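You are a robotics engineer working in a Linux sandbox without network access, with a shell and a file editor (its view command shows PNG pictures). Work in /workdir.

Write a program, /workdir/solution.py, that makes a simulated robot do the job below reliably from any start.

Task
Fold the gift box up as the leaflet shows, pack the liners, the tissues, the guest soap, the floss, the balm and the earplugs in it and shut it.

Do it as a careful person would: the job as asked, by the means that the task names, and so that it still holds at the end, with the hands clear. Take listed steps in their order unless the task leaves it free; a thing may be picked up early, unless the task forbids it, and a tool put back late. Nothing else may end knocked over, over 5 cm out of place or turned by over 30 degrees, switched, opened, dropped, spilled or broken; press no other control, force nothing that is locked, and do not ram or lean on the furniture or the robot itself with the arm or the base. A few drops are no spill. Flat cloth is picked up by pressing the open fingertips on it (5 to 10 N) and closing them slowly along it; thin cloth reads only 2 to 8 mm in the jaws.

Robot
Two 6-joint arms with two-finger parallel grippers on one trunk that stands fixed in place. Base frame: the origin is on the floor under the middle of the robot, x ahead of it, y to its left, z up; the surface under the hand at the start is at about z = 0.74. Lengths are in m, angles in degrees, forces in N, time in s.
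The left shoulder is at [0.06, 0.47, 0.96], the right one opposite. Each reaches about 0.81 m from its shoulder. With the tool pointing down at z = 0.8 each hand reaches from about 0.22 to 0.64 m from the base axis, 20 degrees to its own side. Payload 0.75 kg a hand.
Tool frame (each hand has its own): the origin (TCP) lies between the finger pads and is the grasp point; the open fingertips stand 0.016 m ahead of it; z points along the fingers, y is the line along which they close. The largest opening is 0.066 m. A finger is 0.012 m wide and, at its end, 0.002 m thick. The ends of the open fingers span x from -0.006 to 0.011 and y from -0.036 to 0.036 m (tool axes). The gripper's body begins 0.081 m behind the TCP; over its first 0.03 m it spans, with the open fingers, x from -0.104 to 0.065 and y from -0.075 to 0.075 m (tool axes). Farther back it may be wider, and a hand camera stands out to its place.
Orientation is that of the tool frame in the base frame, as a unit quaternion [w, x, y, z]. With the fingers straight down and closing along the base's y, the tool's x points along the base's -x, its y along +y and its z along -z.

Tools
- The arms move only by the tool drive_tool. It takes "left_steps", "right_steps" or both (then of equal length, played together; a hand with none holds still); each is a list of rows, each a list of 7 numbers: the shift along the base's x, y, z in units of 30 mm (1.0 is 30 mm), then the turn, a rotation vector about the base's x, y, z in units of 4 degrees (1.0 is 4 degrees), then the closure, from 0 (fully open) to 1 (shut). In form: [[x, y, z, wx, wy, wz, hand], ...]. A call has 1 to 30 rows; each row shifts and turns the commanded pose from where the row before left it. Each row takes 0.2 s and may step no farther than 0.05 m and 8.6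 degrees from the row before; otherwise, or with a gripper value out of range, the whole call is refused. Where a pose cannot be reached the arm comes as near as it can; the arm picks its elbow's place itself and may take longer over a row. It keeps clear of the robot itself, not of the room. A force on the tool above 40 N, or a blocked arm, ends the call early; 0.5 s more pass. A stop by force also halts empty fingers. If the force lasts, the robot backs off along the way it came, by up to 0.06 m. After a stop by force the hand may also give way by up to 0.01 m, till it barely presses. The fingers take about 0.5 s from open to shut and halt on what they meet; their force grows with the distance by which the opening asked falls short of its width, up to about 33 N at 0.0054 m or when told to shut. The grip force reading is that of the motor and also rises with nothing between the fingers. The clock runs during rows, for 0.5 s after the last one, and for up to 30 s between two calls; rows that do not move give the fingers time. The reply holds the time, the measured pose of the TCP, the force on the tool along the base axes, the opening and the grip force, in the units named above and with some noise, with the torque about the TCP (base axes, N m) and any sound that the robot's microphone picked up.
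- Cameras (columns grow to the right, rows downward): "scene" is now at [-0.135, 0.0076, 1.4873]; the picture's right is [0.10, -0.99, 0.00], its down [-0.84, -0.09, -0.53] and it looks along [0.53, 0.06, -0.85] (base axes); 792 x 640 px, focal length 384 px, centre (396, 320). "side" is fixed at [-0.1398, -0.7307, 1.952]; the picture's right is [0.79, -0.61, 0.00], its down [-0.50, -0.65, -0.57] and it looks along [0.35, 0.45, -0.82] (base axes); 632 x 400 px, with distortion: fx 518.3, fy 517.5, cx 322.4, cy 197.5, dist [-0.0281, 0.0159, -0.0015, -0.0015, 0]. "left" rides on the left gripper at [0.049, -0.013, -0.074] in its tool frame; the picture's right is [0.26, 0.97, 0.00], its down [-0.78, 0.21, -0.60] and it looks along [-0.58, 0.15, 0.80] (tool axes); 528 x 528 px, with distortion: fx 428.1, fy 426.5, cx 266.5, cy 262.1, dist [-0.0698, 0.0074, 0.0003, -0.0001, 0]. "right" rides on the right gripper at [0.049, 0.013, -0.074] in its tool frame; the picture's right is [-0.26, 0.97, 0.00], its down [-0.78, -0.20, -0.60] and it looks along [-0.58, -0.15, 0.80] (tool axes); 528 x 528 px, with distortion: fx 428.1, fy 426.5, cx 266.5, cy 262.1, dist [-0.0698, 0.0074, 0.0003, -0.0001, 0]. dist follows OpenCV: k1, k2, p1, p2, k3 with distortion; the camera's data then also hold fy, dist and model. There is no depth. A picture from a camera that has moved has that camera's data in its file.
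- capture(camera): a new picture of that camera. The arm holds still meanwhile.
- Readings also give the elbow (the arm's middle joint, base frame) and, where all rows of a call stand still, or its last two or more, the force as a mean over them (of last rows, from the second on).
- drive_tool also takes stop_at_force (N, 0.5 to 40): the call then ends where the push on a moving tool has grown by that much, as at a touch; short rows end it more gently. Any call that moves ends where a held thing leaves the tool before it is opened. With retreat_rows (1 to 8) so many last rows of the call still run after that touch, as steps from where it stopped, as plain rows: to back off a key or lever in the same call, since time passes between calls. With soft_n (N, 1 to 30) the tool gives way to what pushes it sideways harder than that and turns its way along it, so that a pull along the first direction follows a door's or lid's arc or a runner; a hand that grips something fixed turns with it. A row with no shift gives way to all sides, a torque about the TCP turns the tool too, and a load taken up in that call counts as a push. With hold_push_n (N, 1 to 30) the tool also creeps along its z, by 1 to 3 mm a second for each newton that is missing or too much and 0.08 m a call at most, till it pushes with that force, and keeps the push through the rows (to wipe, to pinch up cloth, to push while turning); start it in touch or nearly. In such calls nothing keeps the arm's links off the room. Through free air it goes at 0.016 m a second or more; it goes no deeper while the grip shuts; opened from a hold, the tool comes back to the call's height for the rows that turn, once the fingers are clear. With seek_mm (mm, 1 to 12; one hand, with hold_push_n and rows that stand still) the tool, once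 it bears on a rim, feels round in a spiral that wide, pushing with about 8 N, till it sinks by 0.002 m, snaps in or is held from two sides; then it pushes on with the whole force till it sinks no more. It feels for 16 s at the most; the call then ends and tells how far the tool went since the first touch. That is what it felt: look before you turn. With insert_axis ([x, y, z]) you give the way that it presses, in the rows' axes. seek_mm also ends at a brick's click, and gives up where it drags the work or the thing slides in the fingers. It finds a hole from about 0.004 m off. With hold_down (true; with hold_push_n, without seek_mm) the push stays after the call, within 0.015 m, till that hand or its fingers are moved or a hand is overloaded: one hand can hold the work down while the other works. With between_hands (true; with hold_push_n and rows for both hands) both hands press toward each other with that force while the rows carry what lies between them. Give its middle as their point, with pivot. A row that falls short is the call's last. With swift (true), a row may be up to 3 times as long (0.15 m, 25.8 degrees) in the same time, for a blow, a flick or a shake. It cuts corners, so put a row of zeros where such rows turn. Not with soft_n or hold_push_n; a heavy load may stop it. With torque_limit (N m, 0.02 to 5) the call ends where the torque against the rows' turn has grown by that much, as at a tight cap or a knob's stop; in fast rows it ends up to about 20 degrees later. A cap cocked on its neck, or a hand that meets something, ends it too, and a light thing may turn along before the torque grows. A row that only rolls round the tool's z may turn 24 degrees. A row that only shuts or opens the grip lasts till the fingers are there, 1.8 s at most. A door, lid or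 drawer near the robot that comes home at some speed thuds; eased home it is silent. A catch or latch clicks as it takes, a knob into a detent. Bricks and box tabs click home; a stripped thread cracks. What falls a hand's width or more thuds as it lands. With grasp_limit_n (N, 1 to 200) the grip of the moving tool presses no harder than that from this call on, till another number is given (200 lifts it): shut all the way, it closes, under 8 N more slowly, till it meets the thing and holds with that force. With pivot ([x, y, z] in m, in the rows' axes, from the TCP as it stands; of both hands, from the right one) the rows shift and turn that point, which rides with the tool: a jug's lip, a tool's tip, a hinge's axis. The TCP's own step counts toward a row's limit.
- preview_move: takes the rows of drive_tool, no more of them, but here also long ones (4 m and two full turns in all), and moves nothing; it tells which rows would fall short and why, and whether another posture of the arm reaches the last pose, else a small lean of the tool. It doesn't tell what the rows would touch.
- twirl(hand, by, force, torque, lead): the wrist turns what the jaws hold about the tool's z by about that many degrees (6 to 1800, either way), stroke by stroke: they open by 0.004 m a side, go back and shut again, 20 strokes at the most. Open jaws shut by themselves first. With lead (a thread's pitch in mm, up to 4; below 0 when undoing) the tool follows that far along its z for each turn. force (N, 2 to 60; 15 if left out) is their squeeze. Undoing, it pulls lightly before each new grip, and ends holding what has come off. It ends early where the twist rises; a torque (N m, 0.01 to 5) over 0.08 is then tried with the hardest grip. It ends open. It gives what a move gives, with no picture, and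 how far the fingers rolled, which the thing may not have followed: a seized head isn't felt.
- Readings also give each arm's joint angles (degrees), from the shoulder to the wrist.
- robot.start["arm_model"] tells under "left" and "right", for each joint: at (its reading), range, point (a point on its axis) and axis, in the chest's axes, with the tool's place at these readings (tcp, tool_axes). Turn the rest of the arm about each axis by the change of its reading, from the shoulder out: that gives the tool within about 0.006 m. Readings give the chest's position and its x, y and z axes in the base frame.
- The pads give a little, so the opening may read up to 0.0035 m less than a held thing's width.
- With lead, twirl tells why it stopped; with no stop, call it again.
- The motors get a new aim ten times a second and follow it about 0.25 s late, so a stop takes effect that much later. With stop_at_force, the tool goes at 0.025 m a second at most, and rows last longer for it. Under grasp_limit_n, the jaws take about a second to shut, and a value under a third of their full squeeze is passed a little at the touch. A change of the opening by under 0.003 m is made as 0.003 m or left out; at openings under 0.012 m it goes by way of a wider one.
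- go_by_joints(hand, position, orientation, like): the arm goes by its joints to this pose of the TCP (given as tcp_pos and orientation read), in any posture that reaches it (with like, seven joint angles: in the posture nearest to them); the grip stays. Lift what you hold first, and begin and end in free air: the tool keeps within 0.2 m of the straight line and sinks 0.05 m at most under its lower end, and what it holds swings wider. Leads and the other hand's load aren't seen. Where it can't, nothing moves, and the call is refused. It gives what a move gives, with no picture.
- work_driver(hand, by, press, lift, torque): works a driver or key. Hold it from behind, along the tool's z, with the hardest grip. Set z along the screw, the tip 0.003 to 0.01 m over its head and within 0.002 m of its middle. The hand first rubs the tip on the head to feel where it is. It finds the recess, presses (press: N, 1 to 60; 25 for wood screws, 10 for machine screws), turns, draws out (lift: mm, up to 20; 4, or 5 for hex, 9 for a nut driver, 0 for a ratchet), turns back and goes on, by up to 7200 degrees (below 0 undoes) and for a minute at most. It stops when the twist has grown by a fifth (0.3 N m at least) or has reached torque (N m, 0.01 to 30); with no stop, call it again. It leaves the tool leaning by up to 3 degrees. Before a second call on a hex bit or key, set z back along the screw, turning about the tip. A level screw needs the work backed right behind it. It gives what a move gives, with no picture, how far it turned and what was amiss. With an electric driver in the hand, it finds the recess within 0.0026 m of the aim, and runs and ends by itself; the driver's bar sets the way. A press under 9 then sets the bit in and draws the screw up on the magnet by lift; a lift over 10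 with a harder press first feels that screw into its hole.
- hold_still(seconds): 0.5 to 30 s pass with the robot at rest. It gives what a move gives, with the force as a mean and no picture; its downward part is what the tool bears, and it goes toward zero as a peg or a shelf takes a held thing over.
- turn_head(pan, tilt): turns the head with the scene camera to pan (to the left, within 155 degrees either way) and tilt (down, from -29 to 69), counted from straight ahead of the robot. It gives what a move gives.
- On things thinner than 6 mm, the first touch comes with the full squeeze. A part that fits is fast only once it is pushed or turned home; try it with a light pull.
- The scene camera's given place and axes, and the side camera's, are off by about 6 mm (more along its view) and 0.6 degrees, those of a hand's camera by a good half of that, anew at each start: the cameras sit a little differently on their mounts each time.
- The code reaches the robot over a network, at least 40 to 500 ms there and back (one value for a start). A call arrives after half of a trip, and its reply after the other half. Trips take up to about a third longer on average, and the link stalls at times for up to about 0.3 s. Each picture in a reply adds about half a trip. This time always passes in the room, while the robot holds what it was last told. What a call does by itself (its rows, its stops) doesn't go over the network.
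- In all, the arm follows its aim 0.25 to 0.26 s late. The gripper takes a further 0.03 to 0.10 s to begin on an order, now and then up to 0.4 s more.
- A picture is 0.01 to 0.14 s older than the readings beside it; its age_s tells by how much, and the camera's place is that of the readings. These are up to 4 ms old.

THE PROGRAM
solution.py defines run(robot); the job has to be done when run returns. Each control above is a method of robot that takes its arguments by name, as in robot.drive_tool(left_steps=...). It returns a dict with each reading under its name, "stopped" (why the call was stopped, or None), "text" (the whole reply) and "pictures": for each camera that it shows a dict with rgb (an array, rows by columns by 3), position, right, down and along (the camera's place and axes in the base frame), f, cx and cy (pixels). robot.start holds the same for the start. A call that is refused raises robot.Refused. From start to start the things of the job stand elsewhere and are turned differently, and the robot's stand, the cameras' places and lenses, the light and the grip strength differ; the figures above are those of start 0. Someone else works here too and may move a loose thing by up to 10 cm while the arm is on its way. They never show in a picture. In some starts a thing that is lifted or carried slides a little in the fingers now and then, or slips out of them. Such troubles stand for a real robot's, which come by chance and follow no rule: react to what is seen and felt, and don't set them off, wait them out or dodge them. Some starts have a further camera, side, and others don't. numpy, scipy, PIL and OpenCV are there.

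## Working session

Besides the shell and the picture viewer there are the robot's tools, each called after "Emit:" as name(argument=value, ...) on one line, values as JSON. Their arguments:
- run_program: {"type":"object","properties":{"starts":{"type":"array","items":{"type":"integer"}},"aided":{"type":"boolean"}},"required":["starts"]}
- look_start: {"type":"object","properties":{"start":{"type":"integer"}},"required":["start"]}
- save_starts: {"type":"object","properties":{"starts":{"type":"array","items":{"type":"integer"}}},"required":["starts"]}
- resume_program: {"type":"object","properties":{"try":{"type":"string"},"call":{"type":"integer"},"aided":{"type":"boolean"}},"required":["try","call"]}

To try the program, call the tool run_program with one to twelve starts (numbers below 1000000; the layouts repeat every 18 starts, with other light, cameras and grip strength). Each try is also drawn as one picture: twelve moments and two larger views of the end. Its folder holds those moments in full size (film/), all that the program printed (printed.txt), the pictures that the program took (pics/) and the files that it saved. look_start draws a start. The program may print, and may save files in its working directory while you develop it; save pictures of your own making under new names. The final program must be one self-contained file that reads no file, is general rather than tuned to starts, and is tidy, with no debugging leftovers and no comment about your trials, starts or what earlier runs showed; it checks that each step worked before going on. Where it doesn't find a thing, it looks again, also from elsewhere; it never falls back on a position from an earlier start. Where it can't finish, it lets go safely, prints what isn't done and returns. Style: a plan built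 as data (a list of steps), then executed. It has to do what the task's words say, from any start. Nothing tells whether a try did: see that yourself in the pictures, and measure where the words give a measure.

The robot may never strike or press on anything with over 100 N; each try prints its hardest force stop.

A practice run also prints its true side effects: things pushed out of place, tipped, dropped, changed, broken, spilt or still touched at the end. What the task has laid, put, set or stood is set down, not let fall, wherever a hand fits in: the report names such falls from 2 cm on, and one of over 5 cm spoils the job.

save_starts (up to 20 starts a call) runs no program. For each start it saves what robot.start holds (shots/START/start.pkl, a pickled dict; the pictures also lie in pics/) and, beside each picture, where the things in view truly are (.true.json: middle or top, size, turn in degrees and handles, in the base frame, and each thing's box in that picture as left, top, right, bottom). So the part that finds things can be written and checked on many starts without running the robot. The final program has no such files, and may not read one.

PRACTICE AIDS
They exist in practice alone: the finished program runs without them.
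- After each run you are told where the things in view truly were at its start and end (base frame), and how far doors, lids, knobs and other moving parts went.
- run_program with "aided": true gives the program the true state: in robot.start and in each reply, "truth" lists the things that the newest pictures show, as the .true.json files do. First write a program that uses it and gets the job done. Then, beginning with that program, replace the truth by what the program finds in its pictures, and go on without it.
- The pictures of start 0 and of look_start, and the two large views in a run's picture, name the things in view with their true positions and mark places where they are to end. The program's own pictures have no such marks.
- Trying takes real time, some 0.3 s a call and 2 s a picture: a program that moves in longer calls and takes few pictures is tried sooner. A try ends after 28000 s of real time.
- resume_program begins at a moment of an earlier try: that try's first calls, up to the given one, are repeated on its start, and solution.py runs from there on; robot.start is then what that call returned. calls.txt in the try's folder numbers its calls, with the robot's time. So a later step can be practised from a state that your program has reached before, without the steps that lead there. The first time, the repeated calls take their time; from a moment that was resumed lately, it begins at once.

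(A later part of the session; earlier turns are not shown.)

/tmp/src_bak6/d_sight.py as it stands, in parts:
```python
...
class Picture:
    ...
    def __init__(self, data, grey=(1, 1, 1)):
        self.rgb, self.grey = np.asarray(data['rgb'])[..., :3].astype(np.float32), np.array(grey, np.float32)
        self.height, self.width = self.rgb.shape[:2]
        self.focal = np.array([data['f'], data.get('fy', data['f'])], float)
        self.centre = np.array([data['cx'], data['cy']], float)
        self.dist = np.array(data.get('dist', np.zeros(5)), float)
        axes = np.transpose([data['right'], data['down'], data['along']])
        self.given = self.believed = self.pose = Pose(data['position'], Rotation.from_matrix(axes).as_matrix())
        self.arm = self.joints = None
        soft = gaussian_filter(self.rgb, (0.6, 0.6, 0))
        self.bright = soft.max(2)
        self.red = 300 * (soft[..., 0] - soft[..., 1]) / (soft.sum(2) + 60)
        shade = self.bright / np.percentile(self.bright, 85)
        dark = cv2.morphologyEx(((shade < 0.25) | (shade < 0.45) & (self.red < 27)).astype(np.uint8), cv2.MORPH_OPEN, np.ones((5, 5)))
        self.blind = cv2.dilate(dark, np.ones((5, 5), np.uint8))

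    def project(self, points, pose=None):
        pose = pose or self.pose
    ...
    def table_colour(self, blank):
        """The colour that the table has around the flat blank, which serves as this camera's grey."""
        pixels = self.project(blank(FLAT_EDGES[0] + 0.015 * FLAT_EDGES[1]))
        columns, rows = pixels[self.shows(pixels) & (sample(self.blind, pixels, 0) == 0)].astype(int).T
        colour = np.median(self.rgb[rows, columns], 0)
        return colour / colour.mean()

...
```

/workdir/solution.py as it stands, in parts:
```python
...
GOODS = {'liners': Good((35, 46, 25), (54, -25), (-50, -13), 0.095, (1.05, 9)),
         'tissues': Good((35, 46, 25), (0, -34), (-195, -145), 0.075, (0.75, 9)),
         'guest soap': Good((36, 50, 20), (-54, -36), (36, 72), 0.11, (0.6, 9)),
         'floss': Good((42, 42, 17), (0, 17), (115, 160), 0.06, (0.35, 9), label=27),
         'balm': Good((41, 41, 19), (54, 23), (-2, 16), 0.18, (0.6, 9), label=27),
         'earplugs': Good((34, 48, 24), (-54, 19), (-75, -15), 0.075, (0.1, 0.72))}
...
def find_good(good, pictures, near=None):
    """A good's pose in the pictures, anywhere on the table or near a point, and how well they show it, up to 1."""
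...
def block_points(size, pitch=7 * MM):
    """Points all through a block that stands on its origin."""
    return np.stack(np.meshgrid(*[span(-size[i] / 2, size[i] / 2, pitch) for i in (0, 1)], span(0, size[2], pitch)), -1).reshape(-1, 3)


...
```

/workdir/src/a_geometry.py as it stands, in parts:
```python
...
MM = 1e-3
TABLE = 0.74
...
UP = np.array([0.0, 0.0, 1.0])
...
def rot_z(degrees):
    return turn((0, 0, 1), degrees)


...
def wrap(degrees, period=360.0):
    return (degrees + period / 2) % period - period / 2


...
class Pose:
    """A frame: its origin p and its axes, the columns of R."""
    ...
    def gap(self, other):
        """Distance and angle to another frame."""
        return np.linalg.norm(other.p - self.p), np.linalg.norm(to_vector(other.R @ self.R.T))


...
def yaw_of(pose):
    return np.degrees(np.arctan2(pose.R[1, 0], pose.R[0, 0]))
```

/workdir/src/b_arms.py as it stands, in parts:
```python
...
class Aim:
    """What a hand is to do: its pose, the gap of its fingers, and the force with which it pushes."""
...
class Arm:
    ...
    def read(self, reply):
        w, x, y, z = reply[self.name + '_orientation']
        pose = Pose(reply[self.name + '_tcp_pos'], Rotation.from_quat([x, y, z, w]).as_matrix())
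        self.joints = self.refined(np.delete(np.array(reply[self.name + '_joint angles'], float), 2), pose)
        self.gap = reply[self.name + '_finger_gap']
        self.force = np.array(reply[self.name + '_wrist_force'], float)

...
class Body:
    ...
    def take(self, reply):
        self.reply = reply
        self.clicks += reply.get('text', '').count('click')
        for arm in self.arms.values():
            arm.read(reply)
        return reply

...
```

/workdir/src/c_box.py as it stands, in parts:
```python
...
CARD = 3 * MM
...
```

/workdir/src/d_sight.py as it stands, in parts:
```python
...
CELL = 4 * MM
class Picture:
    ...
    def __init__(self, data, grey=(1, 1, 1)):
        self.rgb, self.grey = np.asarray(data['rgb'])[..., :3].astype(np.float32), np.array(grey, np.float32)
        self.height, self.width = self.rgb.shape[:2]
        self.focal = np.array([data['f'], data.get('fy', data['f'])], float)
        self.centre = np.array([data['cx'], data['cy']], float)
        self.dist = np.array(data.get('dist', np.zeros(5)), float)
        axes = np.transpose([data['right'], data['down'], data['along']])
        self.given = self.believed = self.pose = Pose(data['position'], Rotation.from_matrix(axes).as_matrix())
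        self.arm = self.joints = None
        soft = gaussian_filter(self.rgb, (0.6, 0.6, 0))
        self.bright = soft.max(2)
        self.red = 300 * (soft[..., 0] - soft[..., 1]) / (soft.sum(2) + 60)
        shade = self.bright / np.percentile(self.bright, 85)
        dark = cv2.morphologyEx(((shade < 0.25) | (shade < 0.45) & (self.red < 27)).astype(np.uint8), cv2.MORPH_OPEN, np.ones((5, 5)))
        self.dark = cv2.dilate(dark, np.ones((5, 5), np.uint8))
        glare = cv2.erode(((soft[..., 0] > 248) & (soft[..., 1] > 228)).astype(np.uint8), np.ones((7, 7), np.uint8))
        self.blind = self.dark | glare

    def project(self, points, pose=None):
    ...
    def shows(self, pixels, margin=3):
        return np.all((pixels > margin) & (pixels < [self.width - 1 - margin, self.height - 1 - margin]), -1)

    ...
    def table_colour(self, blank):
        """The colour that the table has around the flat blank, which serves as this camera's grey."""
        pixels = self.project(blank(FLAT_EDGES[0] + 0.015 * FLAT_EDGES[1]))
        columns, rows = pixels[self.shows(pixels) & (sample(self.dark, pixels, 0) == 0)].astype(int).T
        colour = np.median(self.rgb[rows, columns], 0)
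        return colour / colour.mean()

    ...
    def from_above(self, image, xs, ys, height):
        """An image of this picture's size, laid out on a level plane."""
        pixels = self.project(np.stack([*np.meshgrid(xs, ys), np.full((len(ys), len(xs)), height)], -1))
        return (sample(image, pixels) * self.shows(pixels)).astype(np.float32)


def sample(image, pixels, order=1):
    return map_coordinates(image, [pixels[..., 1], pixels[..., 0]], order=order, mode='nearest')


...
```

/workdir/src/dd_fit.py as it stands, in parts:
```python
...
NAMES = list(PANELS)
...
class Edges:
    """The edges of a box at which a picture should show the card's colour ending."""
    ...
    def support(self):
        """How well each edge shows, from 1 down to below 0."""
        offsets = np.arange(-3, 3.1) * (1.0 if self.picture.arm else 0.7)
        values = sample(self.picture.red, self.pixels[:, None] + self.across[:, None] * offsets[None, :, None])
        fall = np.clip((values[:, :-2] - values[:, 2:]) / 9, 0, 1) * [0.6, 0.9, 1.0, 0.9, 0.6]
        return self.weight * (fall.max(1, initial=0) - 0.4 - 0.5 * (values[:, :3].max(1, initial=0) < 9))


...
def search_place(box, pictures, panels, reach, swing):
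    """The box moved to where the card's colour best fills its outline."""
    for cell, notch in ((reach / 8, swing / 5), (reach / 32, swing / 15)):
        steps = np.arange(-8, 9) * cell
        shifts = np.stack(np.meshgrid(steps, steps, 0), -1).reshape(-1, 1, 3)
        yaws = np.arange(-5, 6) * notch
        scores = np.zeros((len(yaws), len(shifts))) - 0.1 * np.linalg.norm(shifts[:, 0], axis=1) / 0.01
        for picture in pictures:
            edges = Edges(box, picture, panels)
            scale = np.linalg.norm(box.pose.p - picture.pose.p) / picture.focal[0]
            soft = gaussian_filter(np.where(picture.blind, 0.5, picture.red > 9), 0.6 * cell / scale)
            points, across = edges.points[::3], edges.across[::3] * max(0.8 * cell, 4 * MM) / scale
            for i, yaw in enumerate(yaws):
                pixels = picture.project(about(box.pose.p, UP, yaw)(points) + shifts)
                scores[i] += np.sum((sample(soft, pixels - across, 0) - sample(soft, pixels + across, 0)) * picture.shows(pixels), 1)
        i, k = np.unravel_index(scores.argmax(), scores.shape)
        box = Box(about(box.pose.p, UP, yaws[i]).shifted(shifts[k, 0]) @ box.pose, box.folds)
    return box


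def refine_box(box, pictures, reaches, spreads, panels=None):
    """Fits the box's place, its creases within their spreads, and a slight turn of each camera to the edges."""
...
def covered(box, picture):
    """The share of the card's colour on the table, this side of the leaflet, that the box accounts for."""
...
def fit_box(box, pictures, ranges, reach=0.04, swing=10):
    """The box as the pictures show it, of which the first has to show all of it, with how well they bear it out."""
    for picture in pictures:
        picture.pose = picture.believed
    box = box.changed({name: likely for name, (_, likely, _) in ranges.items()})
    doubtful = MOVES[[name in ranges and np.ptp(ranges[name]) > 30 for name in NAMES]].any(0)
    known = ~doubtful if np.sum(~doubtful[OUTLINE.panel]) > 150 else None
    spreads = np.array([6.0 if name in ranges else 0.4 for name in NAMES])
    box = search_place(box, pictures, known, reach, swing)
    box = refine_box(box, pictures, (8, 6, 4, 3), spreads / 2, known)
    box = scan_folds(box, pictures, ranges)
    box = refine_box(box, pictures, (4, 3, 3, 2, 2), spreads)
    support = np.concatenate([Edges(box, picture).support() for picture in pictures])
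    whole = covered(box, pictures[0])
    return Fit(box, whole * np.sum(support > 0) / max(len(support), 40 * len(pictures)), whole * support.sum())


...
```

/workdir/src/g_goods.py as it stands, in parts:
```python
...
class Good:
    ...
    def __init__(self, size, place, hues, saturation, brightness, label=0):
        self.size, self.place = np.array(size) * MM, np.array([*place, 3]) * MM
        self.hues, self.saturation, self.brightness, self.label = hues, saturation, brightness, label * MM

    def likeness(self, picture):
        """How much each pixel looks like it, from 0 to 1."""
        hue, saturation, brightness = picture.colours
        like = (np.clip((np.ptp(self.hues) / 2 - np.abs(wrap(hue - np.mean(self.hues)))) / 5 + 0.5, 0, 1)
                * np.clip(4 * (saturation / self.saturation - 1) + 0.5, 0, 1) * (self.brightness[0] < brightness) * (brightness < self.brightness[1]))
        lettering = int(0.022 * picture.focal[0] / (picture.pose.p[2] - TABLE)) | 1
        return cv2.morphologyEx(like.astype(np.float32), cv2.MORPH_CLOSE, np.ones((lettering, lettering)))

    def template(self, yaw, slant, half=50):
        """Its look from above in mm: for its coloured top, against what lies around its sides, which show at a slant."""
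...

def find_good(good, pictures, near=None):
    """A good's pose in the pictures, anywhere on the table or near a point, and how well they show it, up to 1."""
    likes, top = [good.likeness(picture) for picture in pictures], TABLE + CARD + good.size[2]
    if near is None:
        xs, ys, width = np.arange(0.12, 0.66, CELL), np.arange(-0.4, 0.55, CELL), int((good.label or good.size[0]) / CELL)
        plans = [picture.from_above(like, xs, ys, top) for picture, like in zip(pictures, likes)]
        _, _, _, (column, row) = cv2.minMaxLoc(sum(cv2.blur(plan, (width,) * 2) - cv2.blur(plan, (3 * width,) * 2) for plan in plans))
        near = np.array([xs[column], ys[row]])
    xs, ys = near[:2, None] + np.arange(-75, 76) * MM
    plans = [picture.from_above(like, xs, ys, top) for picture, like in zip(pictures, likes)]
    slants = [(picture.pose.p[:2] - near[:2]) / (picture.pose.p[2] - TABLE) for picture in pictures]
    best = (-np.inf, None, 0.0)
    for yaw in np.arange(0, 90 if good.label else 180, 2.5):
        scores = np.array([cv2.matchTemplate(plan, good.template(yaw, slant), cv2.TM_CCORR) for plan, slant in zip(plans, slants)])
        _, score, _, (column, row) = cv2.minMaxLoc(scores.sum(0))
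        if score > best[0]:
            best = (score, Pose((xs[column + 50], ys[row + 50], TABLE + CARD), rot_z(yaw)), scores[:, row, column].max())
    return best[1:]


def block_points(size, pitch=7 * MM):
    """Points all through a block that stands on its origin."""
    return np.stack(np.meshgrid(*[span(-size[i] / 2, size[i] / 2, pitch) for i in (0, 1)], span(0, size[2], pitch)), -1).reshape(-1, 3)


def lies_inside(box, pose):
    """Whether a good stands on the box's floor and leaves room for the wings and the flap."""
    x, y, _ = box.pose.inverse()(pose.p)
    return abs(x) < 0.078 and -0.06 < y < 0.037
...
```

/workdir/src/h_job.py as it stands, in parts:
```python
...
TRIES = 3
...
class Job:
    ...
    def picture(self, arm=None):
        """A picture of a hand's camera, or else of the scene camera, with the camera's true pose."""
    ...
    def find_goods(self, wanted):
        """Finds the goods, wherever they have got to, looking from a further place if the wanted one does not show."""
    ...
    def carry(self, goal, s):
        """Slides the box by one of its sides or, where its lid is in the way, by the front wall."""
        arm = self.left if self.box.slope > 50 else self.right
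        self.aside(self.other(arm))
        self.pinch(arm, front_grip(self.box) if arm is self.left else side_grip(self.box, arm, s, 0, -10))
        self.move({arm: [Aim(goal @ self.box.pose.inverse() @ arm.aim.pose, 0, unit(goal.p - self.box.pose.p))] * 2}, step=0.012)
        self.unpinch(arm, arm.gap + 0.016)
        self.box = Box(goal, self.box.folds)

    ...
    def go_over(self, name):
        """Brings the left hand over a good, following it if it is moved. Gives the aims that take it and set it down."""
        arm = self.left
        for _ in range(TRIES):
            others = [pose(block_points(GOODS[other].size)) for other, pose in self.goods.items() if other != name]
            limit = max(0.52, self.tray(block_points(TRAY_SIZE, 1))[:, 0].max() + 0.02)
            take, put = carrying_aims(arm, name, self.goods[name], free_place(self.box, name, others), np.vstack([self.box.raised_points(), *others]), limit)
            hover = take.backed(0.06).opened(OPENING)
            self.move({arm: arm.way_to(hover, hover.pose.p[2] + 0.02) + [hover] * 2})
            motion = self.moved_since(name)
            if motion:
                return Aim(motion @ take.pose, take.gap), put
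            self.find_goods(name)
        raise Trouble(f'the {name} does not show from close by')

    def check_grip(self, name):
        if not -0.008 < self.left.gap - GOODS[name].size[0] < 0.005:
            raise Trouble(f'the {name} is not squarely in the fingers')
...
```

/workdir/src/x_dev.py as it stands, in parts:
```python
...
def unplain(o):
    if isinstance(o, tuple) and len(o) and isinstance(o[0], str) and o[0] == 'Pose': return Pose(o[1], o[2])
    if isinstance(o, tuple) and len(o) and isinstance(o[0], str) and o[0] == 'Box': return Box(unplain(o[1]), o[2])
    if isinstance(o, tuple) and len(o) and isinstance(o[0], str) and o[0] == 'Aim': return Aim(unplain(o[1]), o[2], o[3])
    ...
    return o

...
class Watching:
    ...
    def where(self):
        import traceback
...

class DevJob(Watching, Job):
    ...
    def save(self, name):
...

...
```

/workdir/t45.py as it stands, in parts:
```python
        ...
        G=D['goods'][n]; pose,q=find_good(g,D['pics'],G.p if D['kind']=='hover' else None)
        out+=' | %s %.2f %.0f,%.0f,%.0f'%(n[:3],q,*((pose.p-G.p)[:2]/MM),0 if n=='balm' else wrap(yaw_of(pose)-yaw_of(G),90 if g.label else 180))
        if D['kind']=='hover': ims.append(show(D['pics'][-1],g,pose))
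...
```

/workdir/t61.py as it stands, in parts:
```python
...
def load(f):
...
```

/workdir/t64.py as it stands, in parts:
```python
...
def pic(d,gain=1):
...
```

```bash
cd /workdir; for d in $(ls -d runs/* | sort | tail -4); do echo "## $d"; cat $d/log.txt | cut -c1-200; done; ls runs/118_start109/pics/*left.png
```

```text
## runs/120_start109
surveyed [ 380.  -149.8] 19.9 off [ 3.3 -0. ] 0.5 tray [384. 200.] -45 
   [-0.6  0.  -0.   0.4  1.   0.3 -0.3 -0.1  0.1  1.7  0.9 -2.5  0.6 -1.4  0.9  0.1 -0.3] 
   [ 1.5 -0.4 -0.3 -3.4 -1.3  1.6 -0.1 -0.1 -0.1 -3.8  3.3  5.5 -0.6  1.4  1.5 -0.2  0.6] scene True [-0.2 -0.2 -0.8] [-1.2 -3.8  3.9]
q 66.2
  see #43 t73 q0.63 4s 379,-149,20 
  see #47 t80 q0.62 5s 380,-149,20 
the box is not to be made out
## runs/120_start119
surveyed [ 345.8 -210.5] 27.9 off [ 1.9 -1.6] -0.0 tray [432. 168.] 6 
   [-0.3 -0.   0.2  1.5 -1.1 -0.5  0.1 -0.1  0.4 -1.9  0.   2.2  0.3  1.7  3.5 -0.   0. ] 
   [ 0.5  0.2 -0.3 -0.2 -0.3  2.7 -0.4 -0.6 -0.3  6.  -0.8 -1.7 -0.3 -1.7  7.1 -0.4 -0.1] scene True [0.1 0.4 0.2] [ 0.3 -4.6  4.7]
q 79.4
  see #45 t86 q0.82 346,-211,28 
## runs/120_start135
surveyed [ 336.2 -289.4] 13.7 off [-3.5 -2.4] -0.4 tray [372. 104.] -15 
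   [-0.1  0.1 -0.1  2.1 -0.8  1.  -0.3  0.2  0.1 -1.2  1.1 -3.  -0.4  2.7  2.3 -0.1 -0.2] 
   [-1.8  0.2 -0.1  3.9  1.9  0.8 -0.3 -0.1  0.1 -4.3 -2.9  2.7  0.4 -2.7  1.1  0.2 -0.2] scene False [0. 0. 0.] [0. 0. 0.]
q 88.7
  see #60 t96 q0.77 336,-290,14 
## runs/120_start22
surveyed [315.6 -95.1] 16.5 off [ 4.2 -3.3] -0.3 tray [372. 232.] -9 
   [-0.5  0.2 -0.3  2.2 -1.1  2.1 -0.2  0.1  0.1 -4.9  2.1  5.4  0.3 -0.   2.9  0.1 -0. ] 
   [ 0.5  0.3  0.  -2.5 -1.   0.8 -0.4 -0.  -0.5 -1.2  3.3  2.  -0.3  0.   4.4 -0.  -0. ] scene False [0. 0. 0.] [0. 0. 0.]
q 103.6
  see #62 t110 q0.77 3s 315,-95,17  fe- -6ls: cannot access 'runs/118_start109/pics/*left.png': No such file or directory
```

```bash
cd /workdir && cat > t65.py <<'EOF'
exec(open('t64.py').read().split("if __name__")[0])
from PIL import Image
rows=[]
for f in sys.argv[1:]:
    r=pickle.load(open(f'runs/{f}.pkl','rb')); b=unplain(r['fit']); pics=[pic(d) for d in r['pics']]; b=refine_box(b,pics,(4,3,2),np.full(len(NAMES),.4)); ims=[]
    for p in pics:
        e=Edges(b,p); s=e.support(); a=p.rgb.astype(np.uint8).copy(); a[p.blind>0]=a[p.blind>0]*np.array([.7,.7,1])
        for px,v in zip(e.pixels,s): cv2.circle(a,tuple(np.round(px).astype(int)),2,(0,160,0) if v>0 else (0,0,0),-1)
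        print(f,p.arm,len(s),round((s>0).mean(),2),round(covered(b,p),2))
        if not p.arm: a=a[100:500,250:650]
        ims.append(cv2.resize(a,(440,440),interpolation=cv2.INTER_AREA))
    rows.append(np.hstack([np.zeros((440,440,3),np.uint8)]*(3-len(ims))+ims))
Image.fromarray(np.vstack(rows)).save('v/a.png')
EOF
python3 t65.py 120_start109/see_043 120_start22/see_062 120_start135/see_060
```

```text
120_start109/see_043 None 290 0.74 1.0
120_start109/see_043 left 166 0.11 0.99
120_start109/see_043 right 212 0.9 1.0
120_start22/see_062 left 216 0.87 1.0
120_start22/see_062 right 154 0.62 1.0
120_start135/see_060 left 264 0.91 1.0
120_start135/see_060 right 186 0.58 1.0
```

View /workdir/v/a.png

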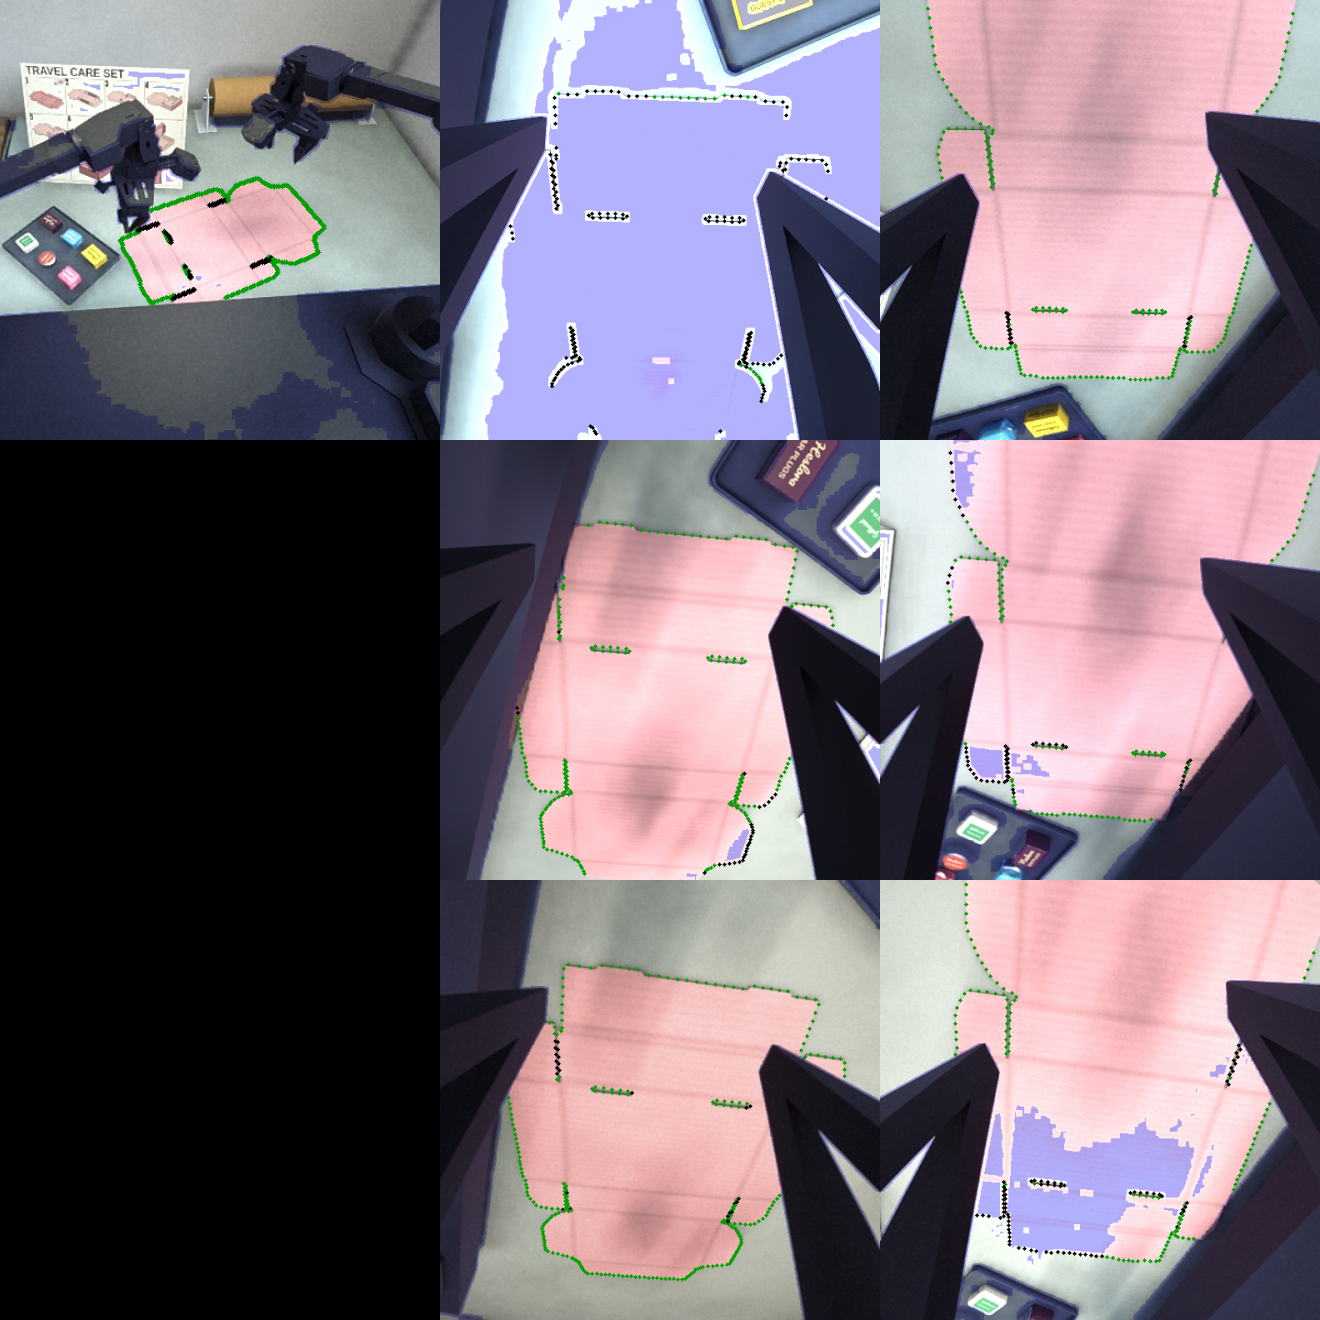

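```bash
cd /workdir && cat > subs.py <<'EOF'
def sub(p,*pairs):
    s=open(p).read()
    for a,b in pairs:
        assert s.count(a)==1,(p,a,s.count(a))
        s=s.replace(a,b)
    open(p,'w').write(s)
EOF
python3 - <<'EOF'
from subs import sub
sub('src/d_sight.py',
('''        self.dark = cv2.dilate(dark, np.ones((5, 5), np.uint8))
        glare = cv2.erode(((soft[..., 0] > 248) & (soft[..., 1] > 228)).astype(np.uint8), np.ones((7, 7), np.uint8))
        self.blind = self.dark | glare
''','''        self.blind = cv2.dilate(dark, np.ones((5, 5), np.uint8))
        self.glare = ((soft[..., 0] > 246) & (soft[..., 1] > 222)).astype(np.uint8)     # too bright to show the card's colour
'''),
("sample(self.dark, pixels, 0)","sample(self.blind, pixels, 0)"))
sub('src/dd_fit.py',
('''        """How well each edge shows, from 1 down to below 0."""''','''        """How well each edge shows, from 1 down to below 0; one that may be lost in glare counts 0."""'''),
('''        return self.weight * (fall.max(1, initial=0) - 0.4 - 0.5 * (values[:, :3].max(1, initial=0) < 9))
''','''        support = self.weight * (fall.max(1, initial=0) - 0.4 - 0.5 * (values[:, :3].max(1, initial=0) < 9))
        return np.where(sample(self.picture.glare, self.pixels + 1.3 * offsets[0] * self.across, 0), np.maximum(support, 0), support)
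'''),
("np.where(picture.blind, 0.5, picture.red > 9)","np.where(picture.blind | picture.glare, 0.5, picture.red > 9)"),
("max(len(support), 40 * len(pictures))","max(np.count_nonzero(support), 40 * len(pictures))"))
sub('src/h_job.py',
('''        arm = self.left
        for _ in range(TRIES):
            others''','''        arm, seen = self.left, None
        for _ in range(TRIES):
            others'''),
('''                return Aim(motion @ take.pose, take.gap), put
            self.find_goods(name)
''','''                return Aim(motion @ take.pose, take.gap), put
            if seen and seen.gap(self.goods[name])[0] < 0.005:      # it has twice been found there
                return take, put
            seen = self.goods[name]
            self.find_goods(name)
'''),
("does not show from close by","does not stay where it is seen"))
EOF
cat > t66.py <<'EOF'
exec(open('t64.py').read().split("if __name__")[0])
for gains in eval(sys.argv[1]):
  res={n:[] for n in GOODS}; hov={n:[] for n in GOODS}
  for run in sys.argv[2:]:
    fs=[(f,pickle.load(open(f,'rb'))) for f in sorted(glob.glob(f'runs/{run}/see_*.pkl'))[-17:]]
    gs=[r for f,r in fs if r['kind']=='goods']
    for r in gs[0],gs[3],gs[-1]:
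        pics=[pic(d,gains[d['arm'] is not None]) for d in r['pics'] if gains[d['arm'] is not None]]; old=unplain(r['found'])
        for n,g in GOODS.items():
            pose,m=find_good(g,pics); res[n].append((m,pose.gap(old[n])[0]/MM))
    for r in [r for f,r in fs if r['kind']=='hover']:
        n=r['name']; t=unplain(r['goods'])[n]; pose,m=find_good(GOODS[n],[pic(r['pics'][0],gains[1])],t.p); hov[n].append(m)
  print(gains,' | '.join('%s %.2f d%.0f h%.2f'%(n,min(m for m,d in v),max(d for m,d in v),min(hov[n])) for n,v in res.items()),flush=True)
EOF
export OMP_NUM_THREADS=1 OPENBLAS_NUM_THREADS=1; (for r in 120_start109 120_start22 120_start135 120_start119; do python3 t64.py 1,1,1 $r; done;  python3 t66.py "[(1,1),(0,1),(0,1.3),(1.3,1.3)]" 117_start19 117_start25 117_start28) > o1.txt 2>&1 & python3 t66.py "[(1,1.6),(1,2),(0,0.65),(.65,.65)]" 117_start19 117_start25 117_start28 > o2.txt 2>&1; wait; cat o1.txt o2.txt
```

```text
120_start109 043:0.85 | 047:0.84
120_start22 062:0.91 front ear- -0(-6/-6)
120_start135 060:0.93
120_start119 045:0.85
(1, 1) liners 0.65 d0 h0.65 | tissues 0.70 d1 h0.60 | guest soap 0.87 d0 h0.93 | floss 0.91 d1 h0.94 | balm 0.80 d1 h0.81 | earplugs 0.82 d0 h0.86
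(0, 1) liners 0.65 d2 h0.65 | tissues 0.70 d2 h0.60 | guest soap 0.87 d1 h0.93 | floss 0.91 d1 h0.94 | balm 0.81 d1 h0.81 | earplugs 0.03 d158 h0.86
(0, 1.3) liners 0.25 d1 h0.68 | tissues 0.70 d2 h0.61 | guest soap 0.87 d1 h0.93 | floss 0.91 d1 h0.94 | balm 0.81 d1 h0.82 | earplugs 0.04 d161 h0.87
(1.3, 1.3) liners 0.41 d1 h0.68 | tissues 0.70 d1 h0.61 | guest soap 0.87 d1 h0.93 | floss 0.91 d1 h0.94 | balm 0.80 d1 h0.82 | earplugs 0.58 d106 h0.87
(1, 1.6) liners 0.71 d1 h0.16 | tissues 0.70 d1 h0.68 | guest soap 0.88 d1 h0.93 | floss 0.90 d1 h0.95 | balm 0.80 d1 h0.82 | earplugs 0.58 d106 h0.87
(1, 2) liners 0.68 d1 h0.08 | tissues 0.61 d1 h0.74 | guest soap 0.85 d1 h0.93 | floss 0.79 d1 h0.94 | balm 0.77 d1 h0.73 | earplugs 0.83 d1 h0.87
(0, 0.65) liners 0.65 d2 h0.65 | tissues 0.70 d2 h0.60 | guest soap 0.87 d1 h0.92 | floss 0.91 d1 h0.94 | balm 0.81 d1 h0.80 | earplugs 0.02 d98 h0.86
(0.65, 0.65) liners 0.65 d1 h0.65 | tissues 0.70 d1 h0.60 | guest soap 0.87 d0 h0.92 | floss 0.91 d1 h0.94 | balm 0.81 d1 h0.80 | earplugs 0.79 d1 h0.86
```

```bash
cd /workdir && cat > t67.py <<'EOF'
exec(open('t64.py').read().split("if __name__")[0])
from PIL import Image
n=sys.argv[1]; gains=eval(sys.argv[2]); rows=[]
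for run in sys.argv[3:]:
    fs=[(f,pickle.load(open(f,'rb'))) for f in sorted(glob.glob(f'runs/{run}/see_*.pkl'))[-17:]]
    for f,r in [x for x in fs if x[1]['kind']=='goods']:
        pics=[pic(d,gains[d['arm'] is not None]) for d in r['pics'] if gains[d['arm'] is not None]]; old=unplain(r['found'])[n]
        pose,m=find_good(GOODS[n],pics); d=pose.gap(old)[0]/MM; print(f[-25:],'%.2f %.0f'%(m,d),end='; ')
        if (m<.5 or d>5) and len(rows)<3:
            ims=[]
            for p in pics[:2]:
                a=p.rgb.astype(np.uint8).copy(); l=(GOODS[n].likeness(p)*255).astype(np.uint8)[...,None].repeat(3,2)
                for im in a,l:
                    cv2.circle(im,tuple(p.project(old.p+UP*.024).astype(int)),6,(0,200,0),2); cv2.circle(im,tuple(p.project(pose.p+UP*.024).astype(int)),10,(255,0,0),2); ims.append(cv2.resize(im,(340,340)))
            rows.append(np.hstack(ims))
Image.fromarray(np.vstack(rows)).save('v/a.png')
EOF
python3 t67.py earplugs 0,1 117_start19 117_start25 117_start28; grep -n "earplugs\|liners" src/g_goods.py
```

```text
s/117_start19/see_355.pkl 0.86 0; s/117_start19/see_366.pkl 0.86 0; s/117_start19/see_377.pkl 0.86 1; s/117_start19/see_389.pkl 0.86 1; s/117_start19/see_400.pkl 0.86 1; s/117_start19/see_411.pkl 0.86 1; s/117_start19/see_422.pkl 0.20 3; s/117_start25/see_317.pkl 0.56 158; s/117_start25/see_328.pkl 0.53 159; s/117_start25/see_339.pkl 0.86 2; s/117_start25/see_350.pkl 0.86 3; s/117_start25/see_361.pkl 0.59 156; s/117_start25/see_372.pkl 0.86 2; s/117_start25/see_383.pkl 0.53 106; s/117_start28/see_324.pkl 0.82 0; s/117_start28/see_335.pkl 0.82 1; s/117_start28/see_346.pkl 0.85 0; s/117_start28/see_357.pkl 0.85 0; s/117_start28/see_368.pkl 0.85 1; s/117_start28/see_379.pkl 0.85 1; s/117_start28/see_390.pkl 0.03 21; 32:GOODS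 = {'liners': Good((35, 46, 25), (54, -25), (-50, -13), 0.095, (1.05, 9)),
37:         'earplugs': Good((34, 48, 24), (-54, 19), (-75, -15), 0.075, (0.1, 0.72))}
```

View /workdir/v/a.png

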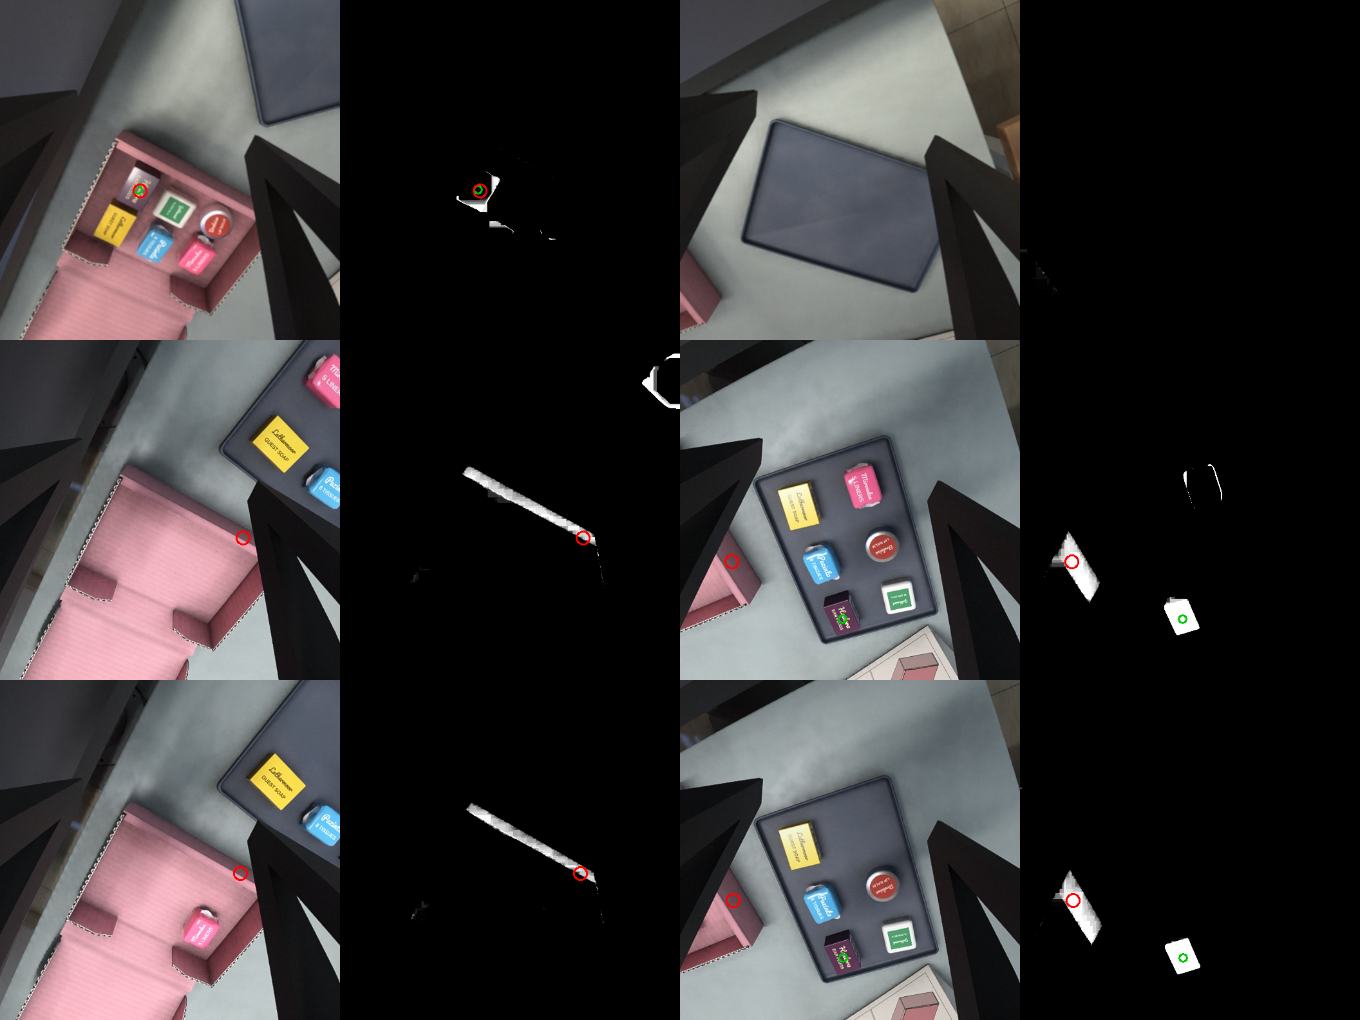

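```bash
cd /workdir && python3 - <<'EOF'
from subs import sub
s=open('src/g_goods.py').read()
sub('src/g_goods.py',
("    def likeness(self, picture):\n        \"\"\"How much each pixel looks like it, from 0 to 1.\"\"\"","    def likeness(self, picture, strictness):\n        \"\"\"How much each pixel looks like it, from 0 to 1.\"\"\""),
("(saturation / self.saturation - 1)","(saturation / self.saturation / strictness - 1)"),
("(54, -25), (-50, -13), 0.095","(54, -25), (-66, -13), 0.095"),
(s[s.index("def find_good("):s.index("def block_points")],'''def find_good(good, pictures, near=None):
    """A good's pose in the pictures, anywhere on the table or near a point, and how well they show it, up to 1.
    Its colour is judged leniently, for where it is washed out, and strictly, for where shaded card looks like it."""
    views = [(picture, good.likeness(picture, strictness)) for picture in pictures for strictness in (1, 1.7)]
    spots = [] if near is None else [near[:2]]
    xs, ys, width = np.arange(0.12, 0.66, CELL), np.arange(-0.4, 0.55, CELL), int((good.label or good.size[0]) / CELL)
    for picture, like in views if near is None else ():
        plan = picture.from_above(like, xs, ys, good.top)
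        _, score, _, (column, row) = cv2.minMaxLoc(cv2.blur(plan, (width,) * 2) - cv2.blur(plan, (3 * width,) * 2))
        if score > 0.25 and all(np.hypot(xs[column] - x, ys[row] - y) > 0.018 for x, y in spots):
            spots.append(np.array([xs[column], ys[row]]))
    return max((match_good(good, views, spot) for spot in spots), key=lambda found: found[1], default=(None, 0.0))


def match_good(good, views, spot):
    xs, ys = spot[:, None] + np.arange(-75, 76) * MM
    plans = [(picture.from_above(like, xs, ys, good.top), (picture.pose.p[:2] - spot) / (picture.pose.p[2] - TABLE)) for picture, like in views]
    plans = [(plan, slant) for plan, slant in plans if plan.any()] or plans
    best = (-np.inf, None, 0.0)
    for yaw in np.arange(0, 90 if good.label else 180, 2.5):
        scores = np.array([cv2.matchTemplate(plan, good.template(yaw, slant), cv2.TM_CCORR) for plan, slant in plans])
        _, score, _, (column, row) = cv2.minMaxLoc(np.sum(np.maximum(scores, 0) ** 2, 0))
        if score > best[0]:
            best = (score, Pose((xs[column + 50], ys[row + 50], TABLE + CARD), rot_z(yaw)), scores[:, row, column].max())
    return best[1:]


'''),
("        self.hues, self.saturation, self.brightness, self.label = hues, saturation, brightness, label * MM\n","        self.hues, self.saturation, self.brightness, self.label = hues, saturation, brightness, label * MM\n        self.top = TABLE + CARD + self.size[2]\n"))
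EOF
cat > t66.py <<'EOF'
exec(open('t64.py').read().split("if __name__")[0])
data=[]
for run in sys.argv[2:]:
    fs=[(f,pickle.load(open(f,'rb'))) for f in sorted(glob.glob(f'runs/{run}/see_*.pkl'))[-17:]]
    gs=[r for f,r in fs if r['kind']=='goods']; data.append(([gs[0],gs[3],gs[-1]],[r for f,r in fs if r['kind']=='hover']))
for gains in eval(sys.argv[1]):
  res={n:[] for n in GOODS}; hov={n:[] for n in GOODS}; t0=time.time()
  for gs,hs in data:
    for r in gs:
        pics=[pic(d,gains[d['arm'] is not None]) for d in r['pics'] if gains[d['arm'] is not None]]; old=unplain(r['found'])
        for n,g in GOODS.items():
            pose,m=find_good(g,pics); ok=m>.42
            res[n].append((m,ok and pose.gap(old[n])[0]/MM, ok and n!='balm' and abs(wrap(yaw_of(pose)-yaw_of(old[n]),90 if n=='floss' else 180))))
    for r in hs:
        n=r['name']; t=unplain(r['goods'])[n]; pose,m=find_good(GOODS[n],[pic(r['pics'][0],gains[1])],t.p); hov[n].append(m)
  print(gains,'%.0fs'%(time.time()-t0),' | '.join('%s %.2f%s d%.0f/%.0f h%.2f'%(n[:4],min(x[0] for x in v),'!'*sum(x[0]<.42 for x in v),max(x[1] for x in v),max(x[2] for x in v),min(hov[n])) for n,v in res.items()),flush=True)
EOF
export OMP_NUM_THREADS=1 OPENBLAS_NUM_THREADS=1; python3 t66.py "[(1,1),(0,1),(0,1.3),(1.3,1.3)]" 117_start19 117_start25 117_start28 > o1.txt 2>&1 & python3 t66.py "[(1,1.6),(1,2),(0,0.65),(.65,.65)]" 117_start19 117_start25 117_start28 > o2.txt 2>&1; wait; cat o1.txt o2.txt
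```

```text
(1, 1) 28s line 0.64 d1/2 h0.65 | tiss 0.70 d1/8 h0.60 | gues 0.87 d1/2 h0.93 | flos 0.91 d1/2 h0.94 | balm 0.80 d1/0 h0.81 | earp 0.82 d1/2 h0.86
(0, 1) 16s line 0.65 d1/8 h0.65 | tiss 0.70 d2/10 h0.60 | gues 0.87 d1/2 h0.93 | flos 0.91 d1/2 h0.94 | balm 0.81 d1/0 h0.81 | earp 0.00!! d138/72 h0.86
(0, 1.3) 16s line 0.26! d1/8 h0.68 | tiss 0.70 d2/10 h0.61 | gues 0.87 d1/2 h0.93 | flos 0.91 d1/2 h0.94 | balm 0.81 d1/0 h0.81 | earp 0.00!! d106/72 h0.87
(1.3, 1.3) 25s line 0.42! d1/8 h0.68 | tiss 0.70 d2/10 h0.61 | gues 0.87 d1/2 h0.93 | flos 0.91 d1/2 h0.94 | balm 0.79 d1/0 h0.81 | earp 0.82 d1/2 h0.87
(1, 1.6) 28s line 0.71 d1/2 h0.16 | tiss 0.70 d1/8 h0.68 | gues 0.88 d1/2 h0.93 | flos 0.90 d1/2 h0.95 | balm 0.80 d1/0 h0.82 | earp 0.82 d1/2 h0.87
(1, 2) 28s line 0.69 d1/8 h0.08 | tiss 0.62 d1/8 h0.74 | gues 0.85 d1/2 h0.93 | flos 0.79 d1/2 h0.94 | balm 0.78 d1/0 h0.73 | earp 0.82 d2/5 h0.87
(0, 0.65) 15s line 0.65 d1/8 h0.65 | tiss 0.70 d2/15 h0.60 | gues 0.87 d1/2 h0.92 | flos 0.91 d1/2 h0.94 | balm 0.81 d1/0 h0.80 | earp 0.00!! d41/75 h0.86
(0.65, 0.65) 24s line 0.64 d1/2 h0.65 | tiss 0.70 d1/8 h0.60 | gues 0.87 d1/2 h0.92 | flos 0.91 d1/2 h0.94 | balm 0.80 d1/0 h0.80 | earp 0.79 d1/2 h0.86
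```

```bash
cd /workdir && sed -i 's/GOODS\[n\].likeness(p)\*255/(GOODS[n].likeness(p,1)+GOODS[n].likeness(p,1.7))*127/; s/d=pose.gap(old)/pose=pose or old; d=pose.gap(old)/' t67.py && python3 t67.py liners 0,1.3 117_start19 117_start25 117_start28; cat > t68.py <<'EOF'
exec(open('t64.py').read().split("if __name__")[0])
for n in ('earplugs','liners'):
  print(n)
  for run in sorted(glob.glob('runs/11[47]_*')+glob.glob('runs/105_*')+glob.glob('runs/104_*')):
    fs=[pickle.load(open(f,'rb')) for f in sorted(glob.glob(f'{run}/see_*.pkl'))[-17:]]; gs=[r for r in fs if r['kind']=='goods']
    if len(gs)<5: continue
    out=[]
    for r in gs[0],gs[-1]:
        t=unplain(r['found']).get(n)
        if not t: continue
        for d in r['pics']:
            p=pic(d); pts=t(block_points(GOODS[n].size*[.8,.8,0],.003)+UP*GOODS[n].size[2]); px=p.project(pts)
            if not p.shows(px).all(): continue
            h,s,b=[np.median(sample(c,px,0)) for c in p.colours]
            if s>.05: out.append('%s %.0f %.2f %.2f'%((d['arm'] or 's')[0],h,s,b))
    print('  ',run[-7:],' | '.join(out))
EOF
python3 t68.py
```

```text
s/117_start19/see_355.pkl 0.26 1; s/117_start19/see_366.pkl 0.68 2; s/117_start19/see_377.pkl 0.69 2; s/117_start19/see_389.pkl 0.69 1; s/117_start19/see_400.pkl 0.70 1; s/117_start19/see_411.pkl 0.72 1; s/117_start19/see_422.pkl 0.70 1; s/117_start25/see_317.pkl 0.77 1; s/117_start25/see_328.pkl 0.77 2; s/117_start25/see_339.pkl 0.77 2; s/117_start25/see_350.pkl 0.78 1; s/117_start25/see_361.pkl 0.78 1; s/117_start25/see_372.pkl 0.77 1; s/117_start25/see_383.pkl 0.78 1; s/117_start28/see_324.pkl 0.72 1; s/117_start28/see_335.pkl 0.68 1; s/117_start28/see_346.pkl 0.68 0; s/117_start28/see_357.pkl 0.67 1; s/117_start28/see_368.pkl 0.68 0; s/117_start28/see_379.pkl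 0.71 0; s/117_start28/see_390.pkl 0.70 0; earplugs
   start35 s -19 0.10 0.65 | l -33 0.12 0.54 | s -18 0.12 0.65 | l -9 0.10 0.61
   start41 s -24 0.10 0.71 | l -36 0.10 0.60 | s -14 0.12 0.77
   start18 s -22 0.09 0.73 | l -40 0.14 0.49 | s -19 0.09 0.75
   start21 s -22 0.10 0.77 | l -40 0.14 0.55 | s -22 0.10 0.77 | l -39 0.14 0.56
   start29 s -16 0.10 0.65 | l -39 0.14 0.52 | s -13 0.12 0.69
   start19 l -27 0.13 0.56 | s -17 0.13 0.68 | l -17 0.06 0.99 | s -15 0.13 0.76
   start25 l -43 0.12 0.60 | s -26 0.11 0.70 | s -23 0.11 0.68
   start28 l -36 0.12 0.59 | s -13 0.10 0.70 | s -12 0.11 0.69
liners
   start35 s -19 0.17 1.53 | l -16 0.21 1.63 | s -22 0.14 1.56
   start41 s -20 0.15 1.80 | l -18 0.18 1.55 | s -19 0.14 1.78
   start18 s -24 0.08 1.32 | s -23 0.07 1.32
   start21 s -23 0.17 1.59 | l -22 0.19 1.47 | s -15 0.14 0.87 | l -12 0.11 0.87
   start29 s -16 0.17 1.65 | l -18 0.20 1.68 | s -16 0.17 1.64
   start19 l -26 0.09 1.55 | s -21 0.11 1.91 | l -16 0.22 1.68 | s -15 0.19 1.82
   start25 l -19 0.22 1.42 | s -21 0.16 1.43 | l -22 0.16 1.67 | s -26 0.10 1.46
   start28 l -14 0.25 1.31 | l -14 0.24 1.66 | s -14 0.22 1.50 | l -15 0.23 1.97 | s -14 0.20 1.83
```

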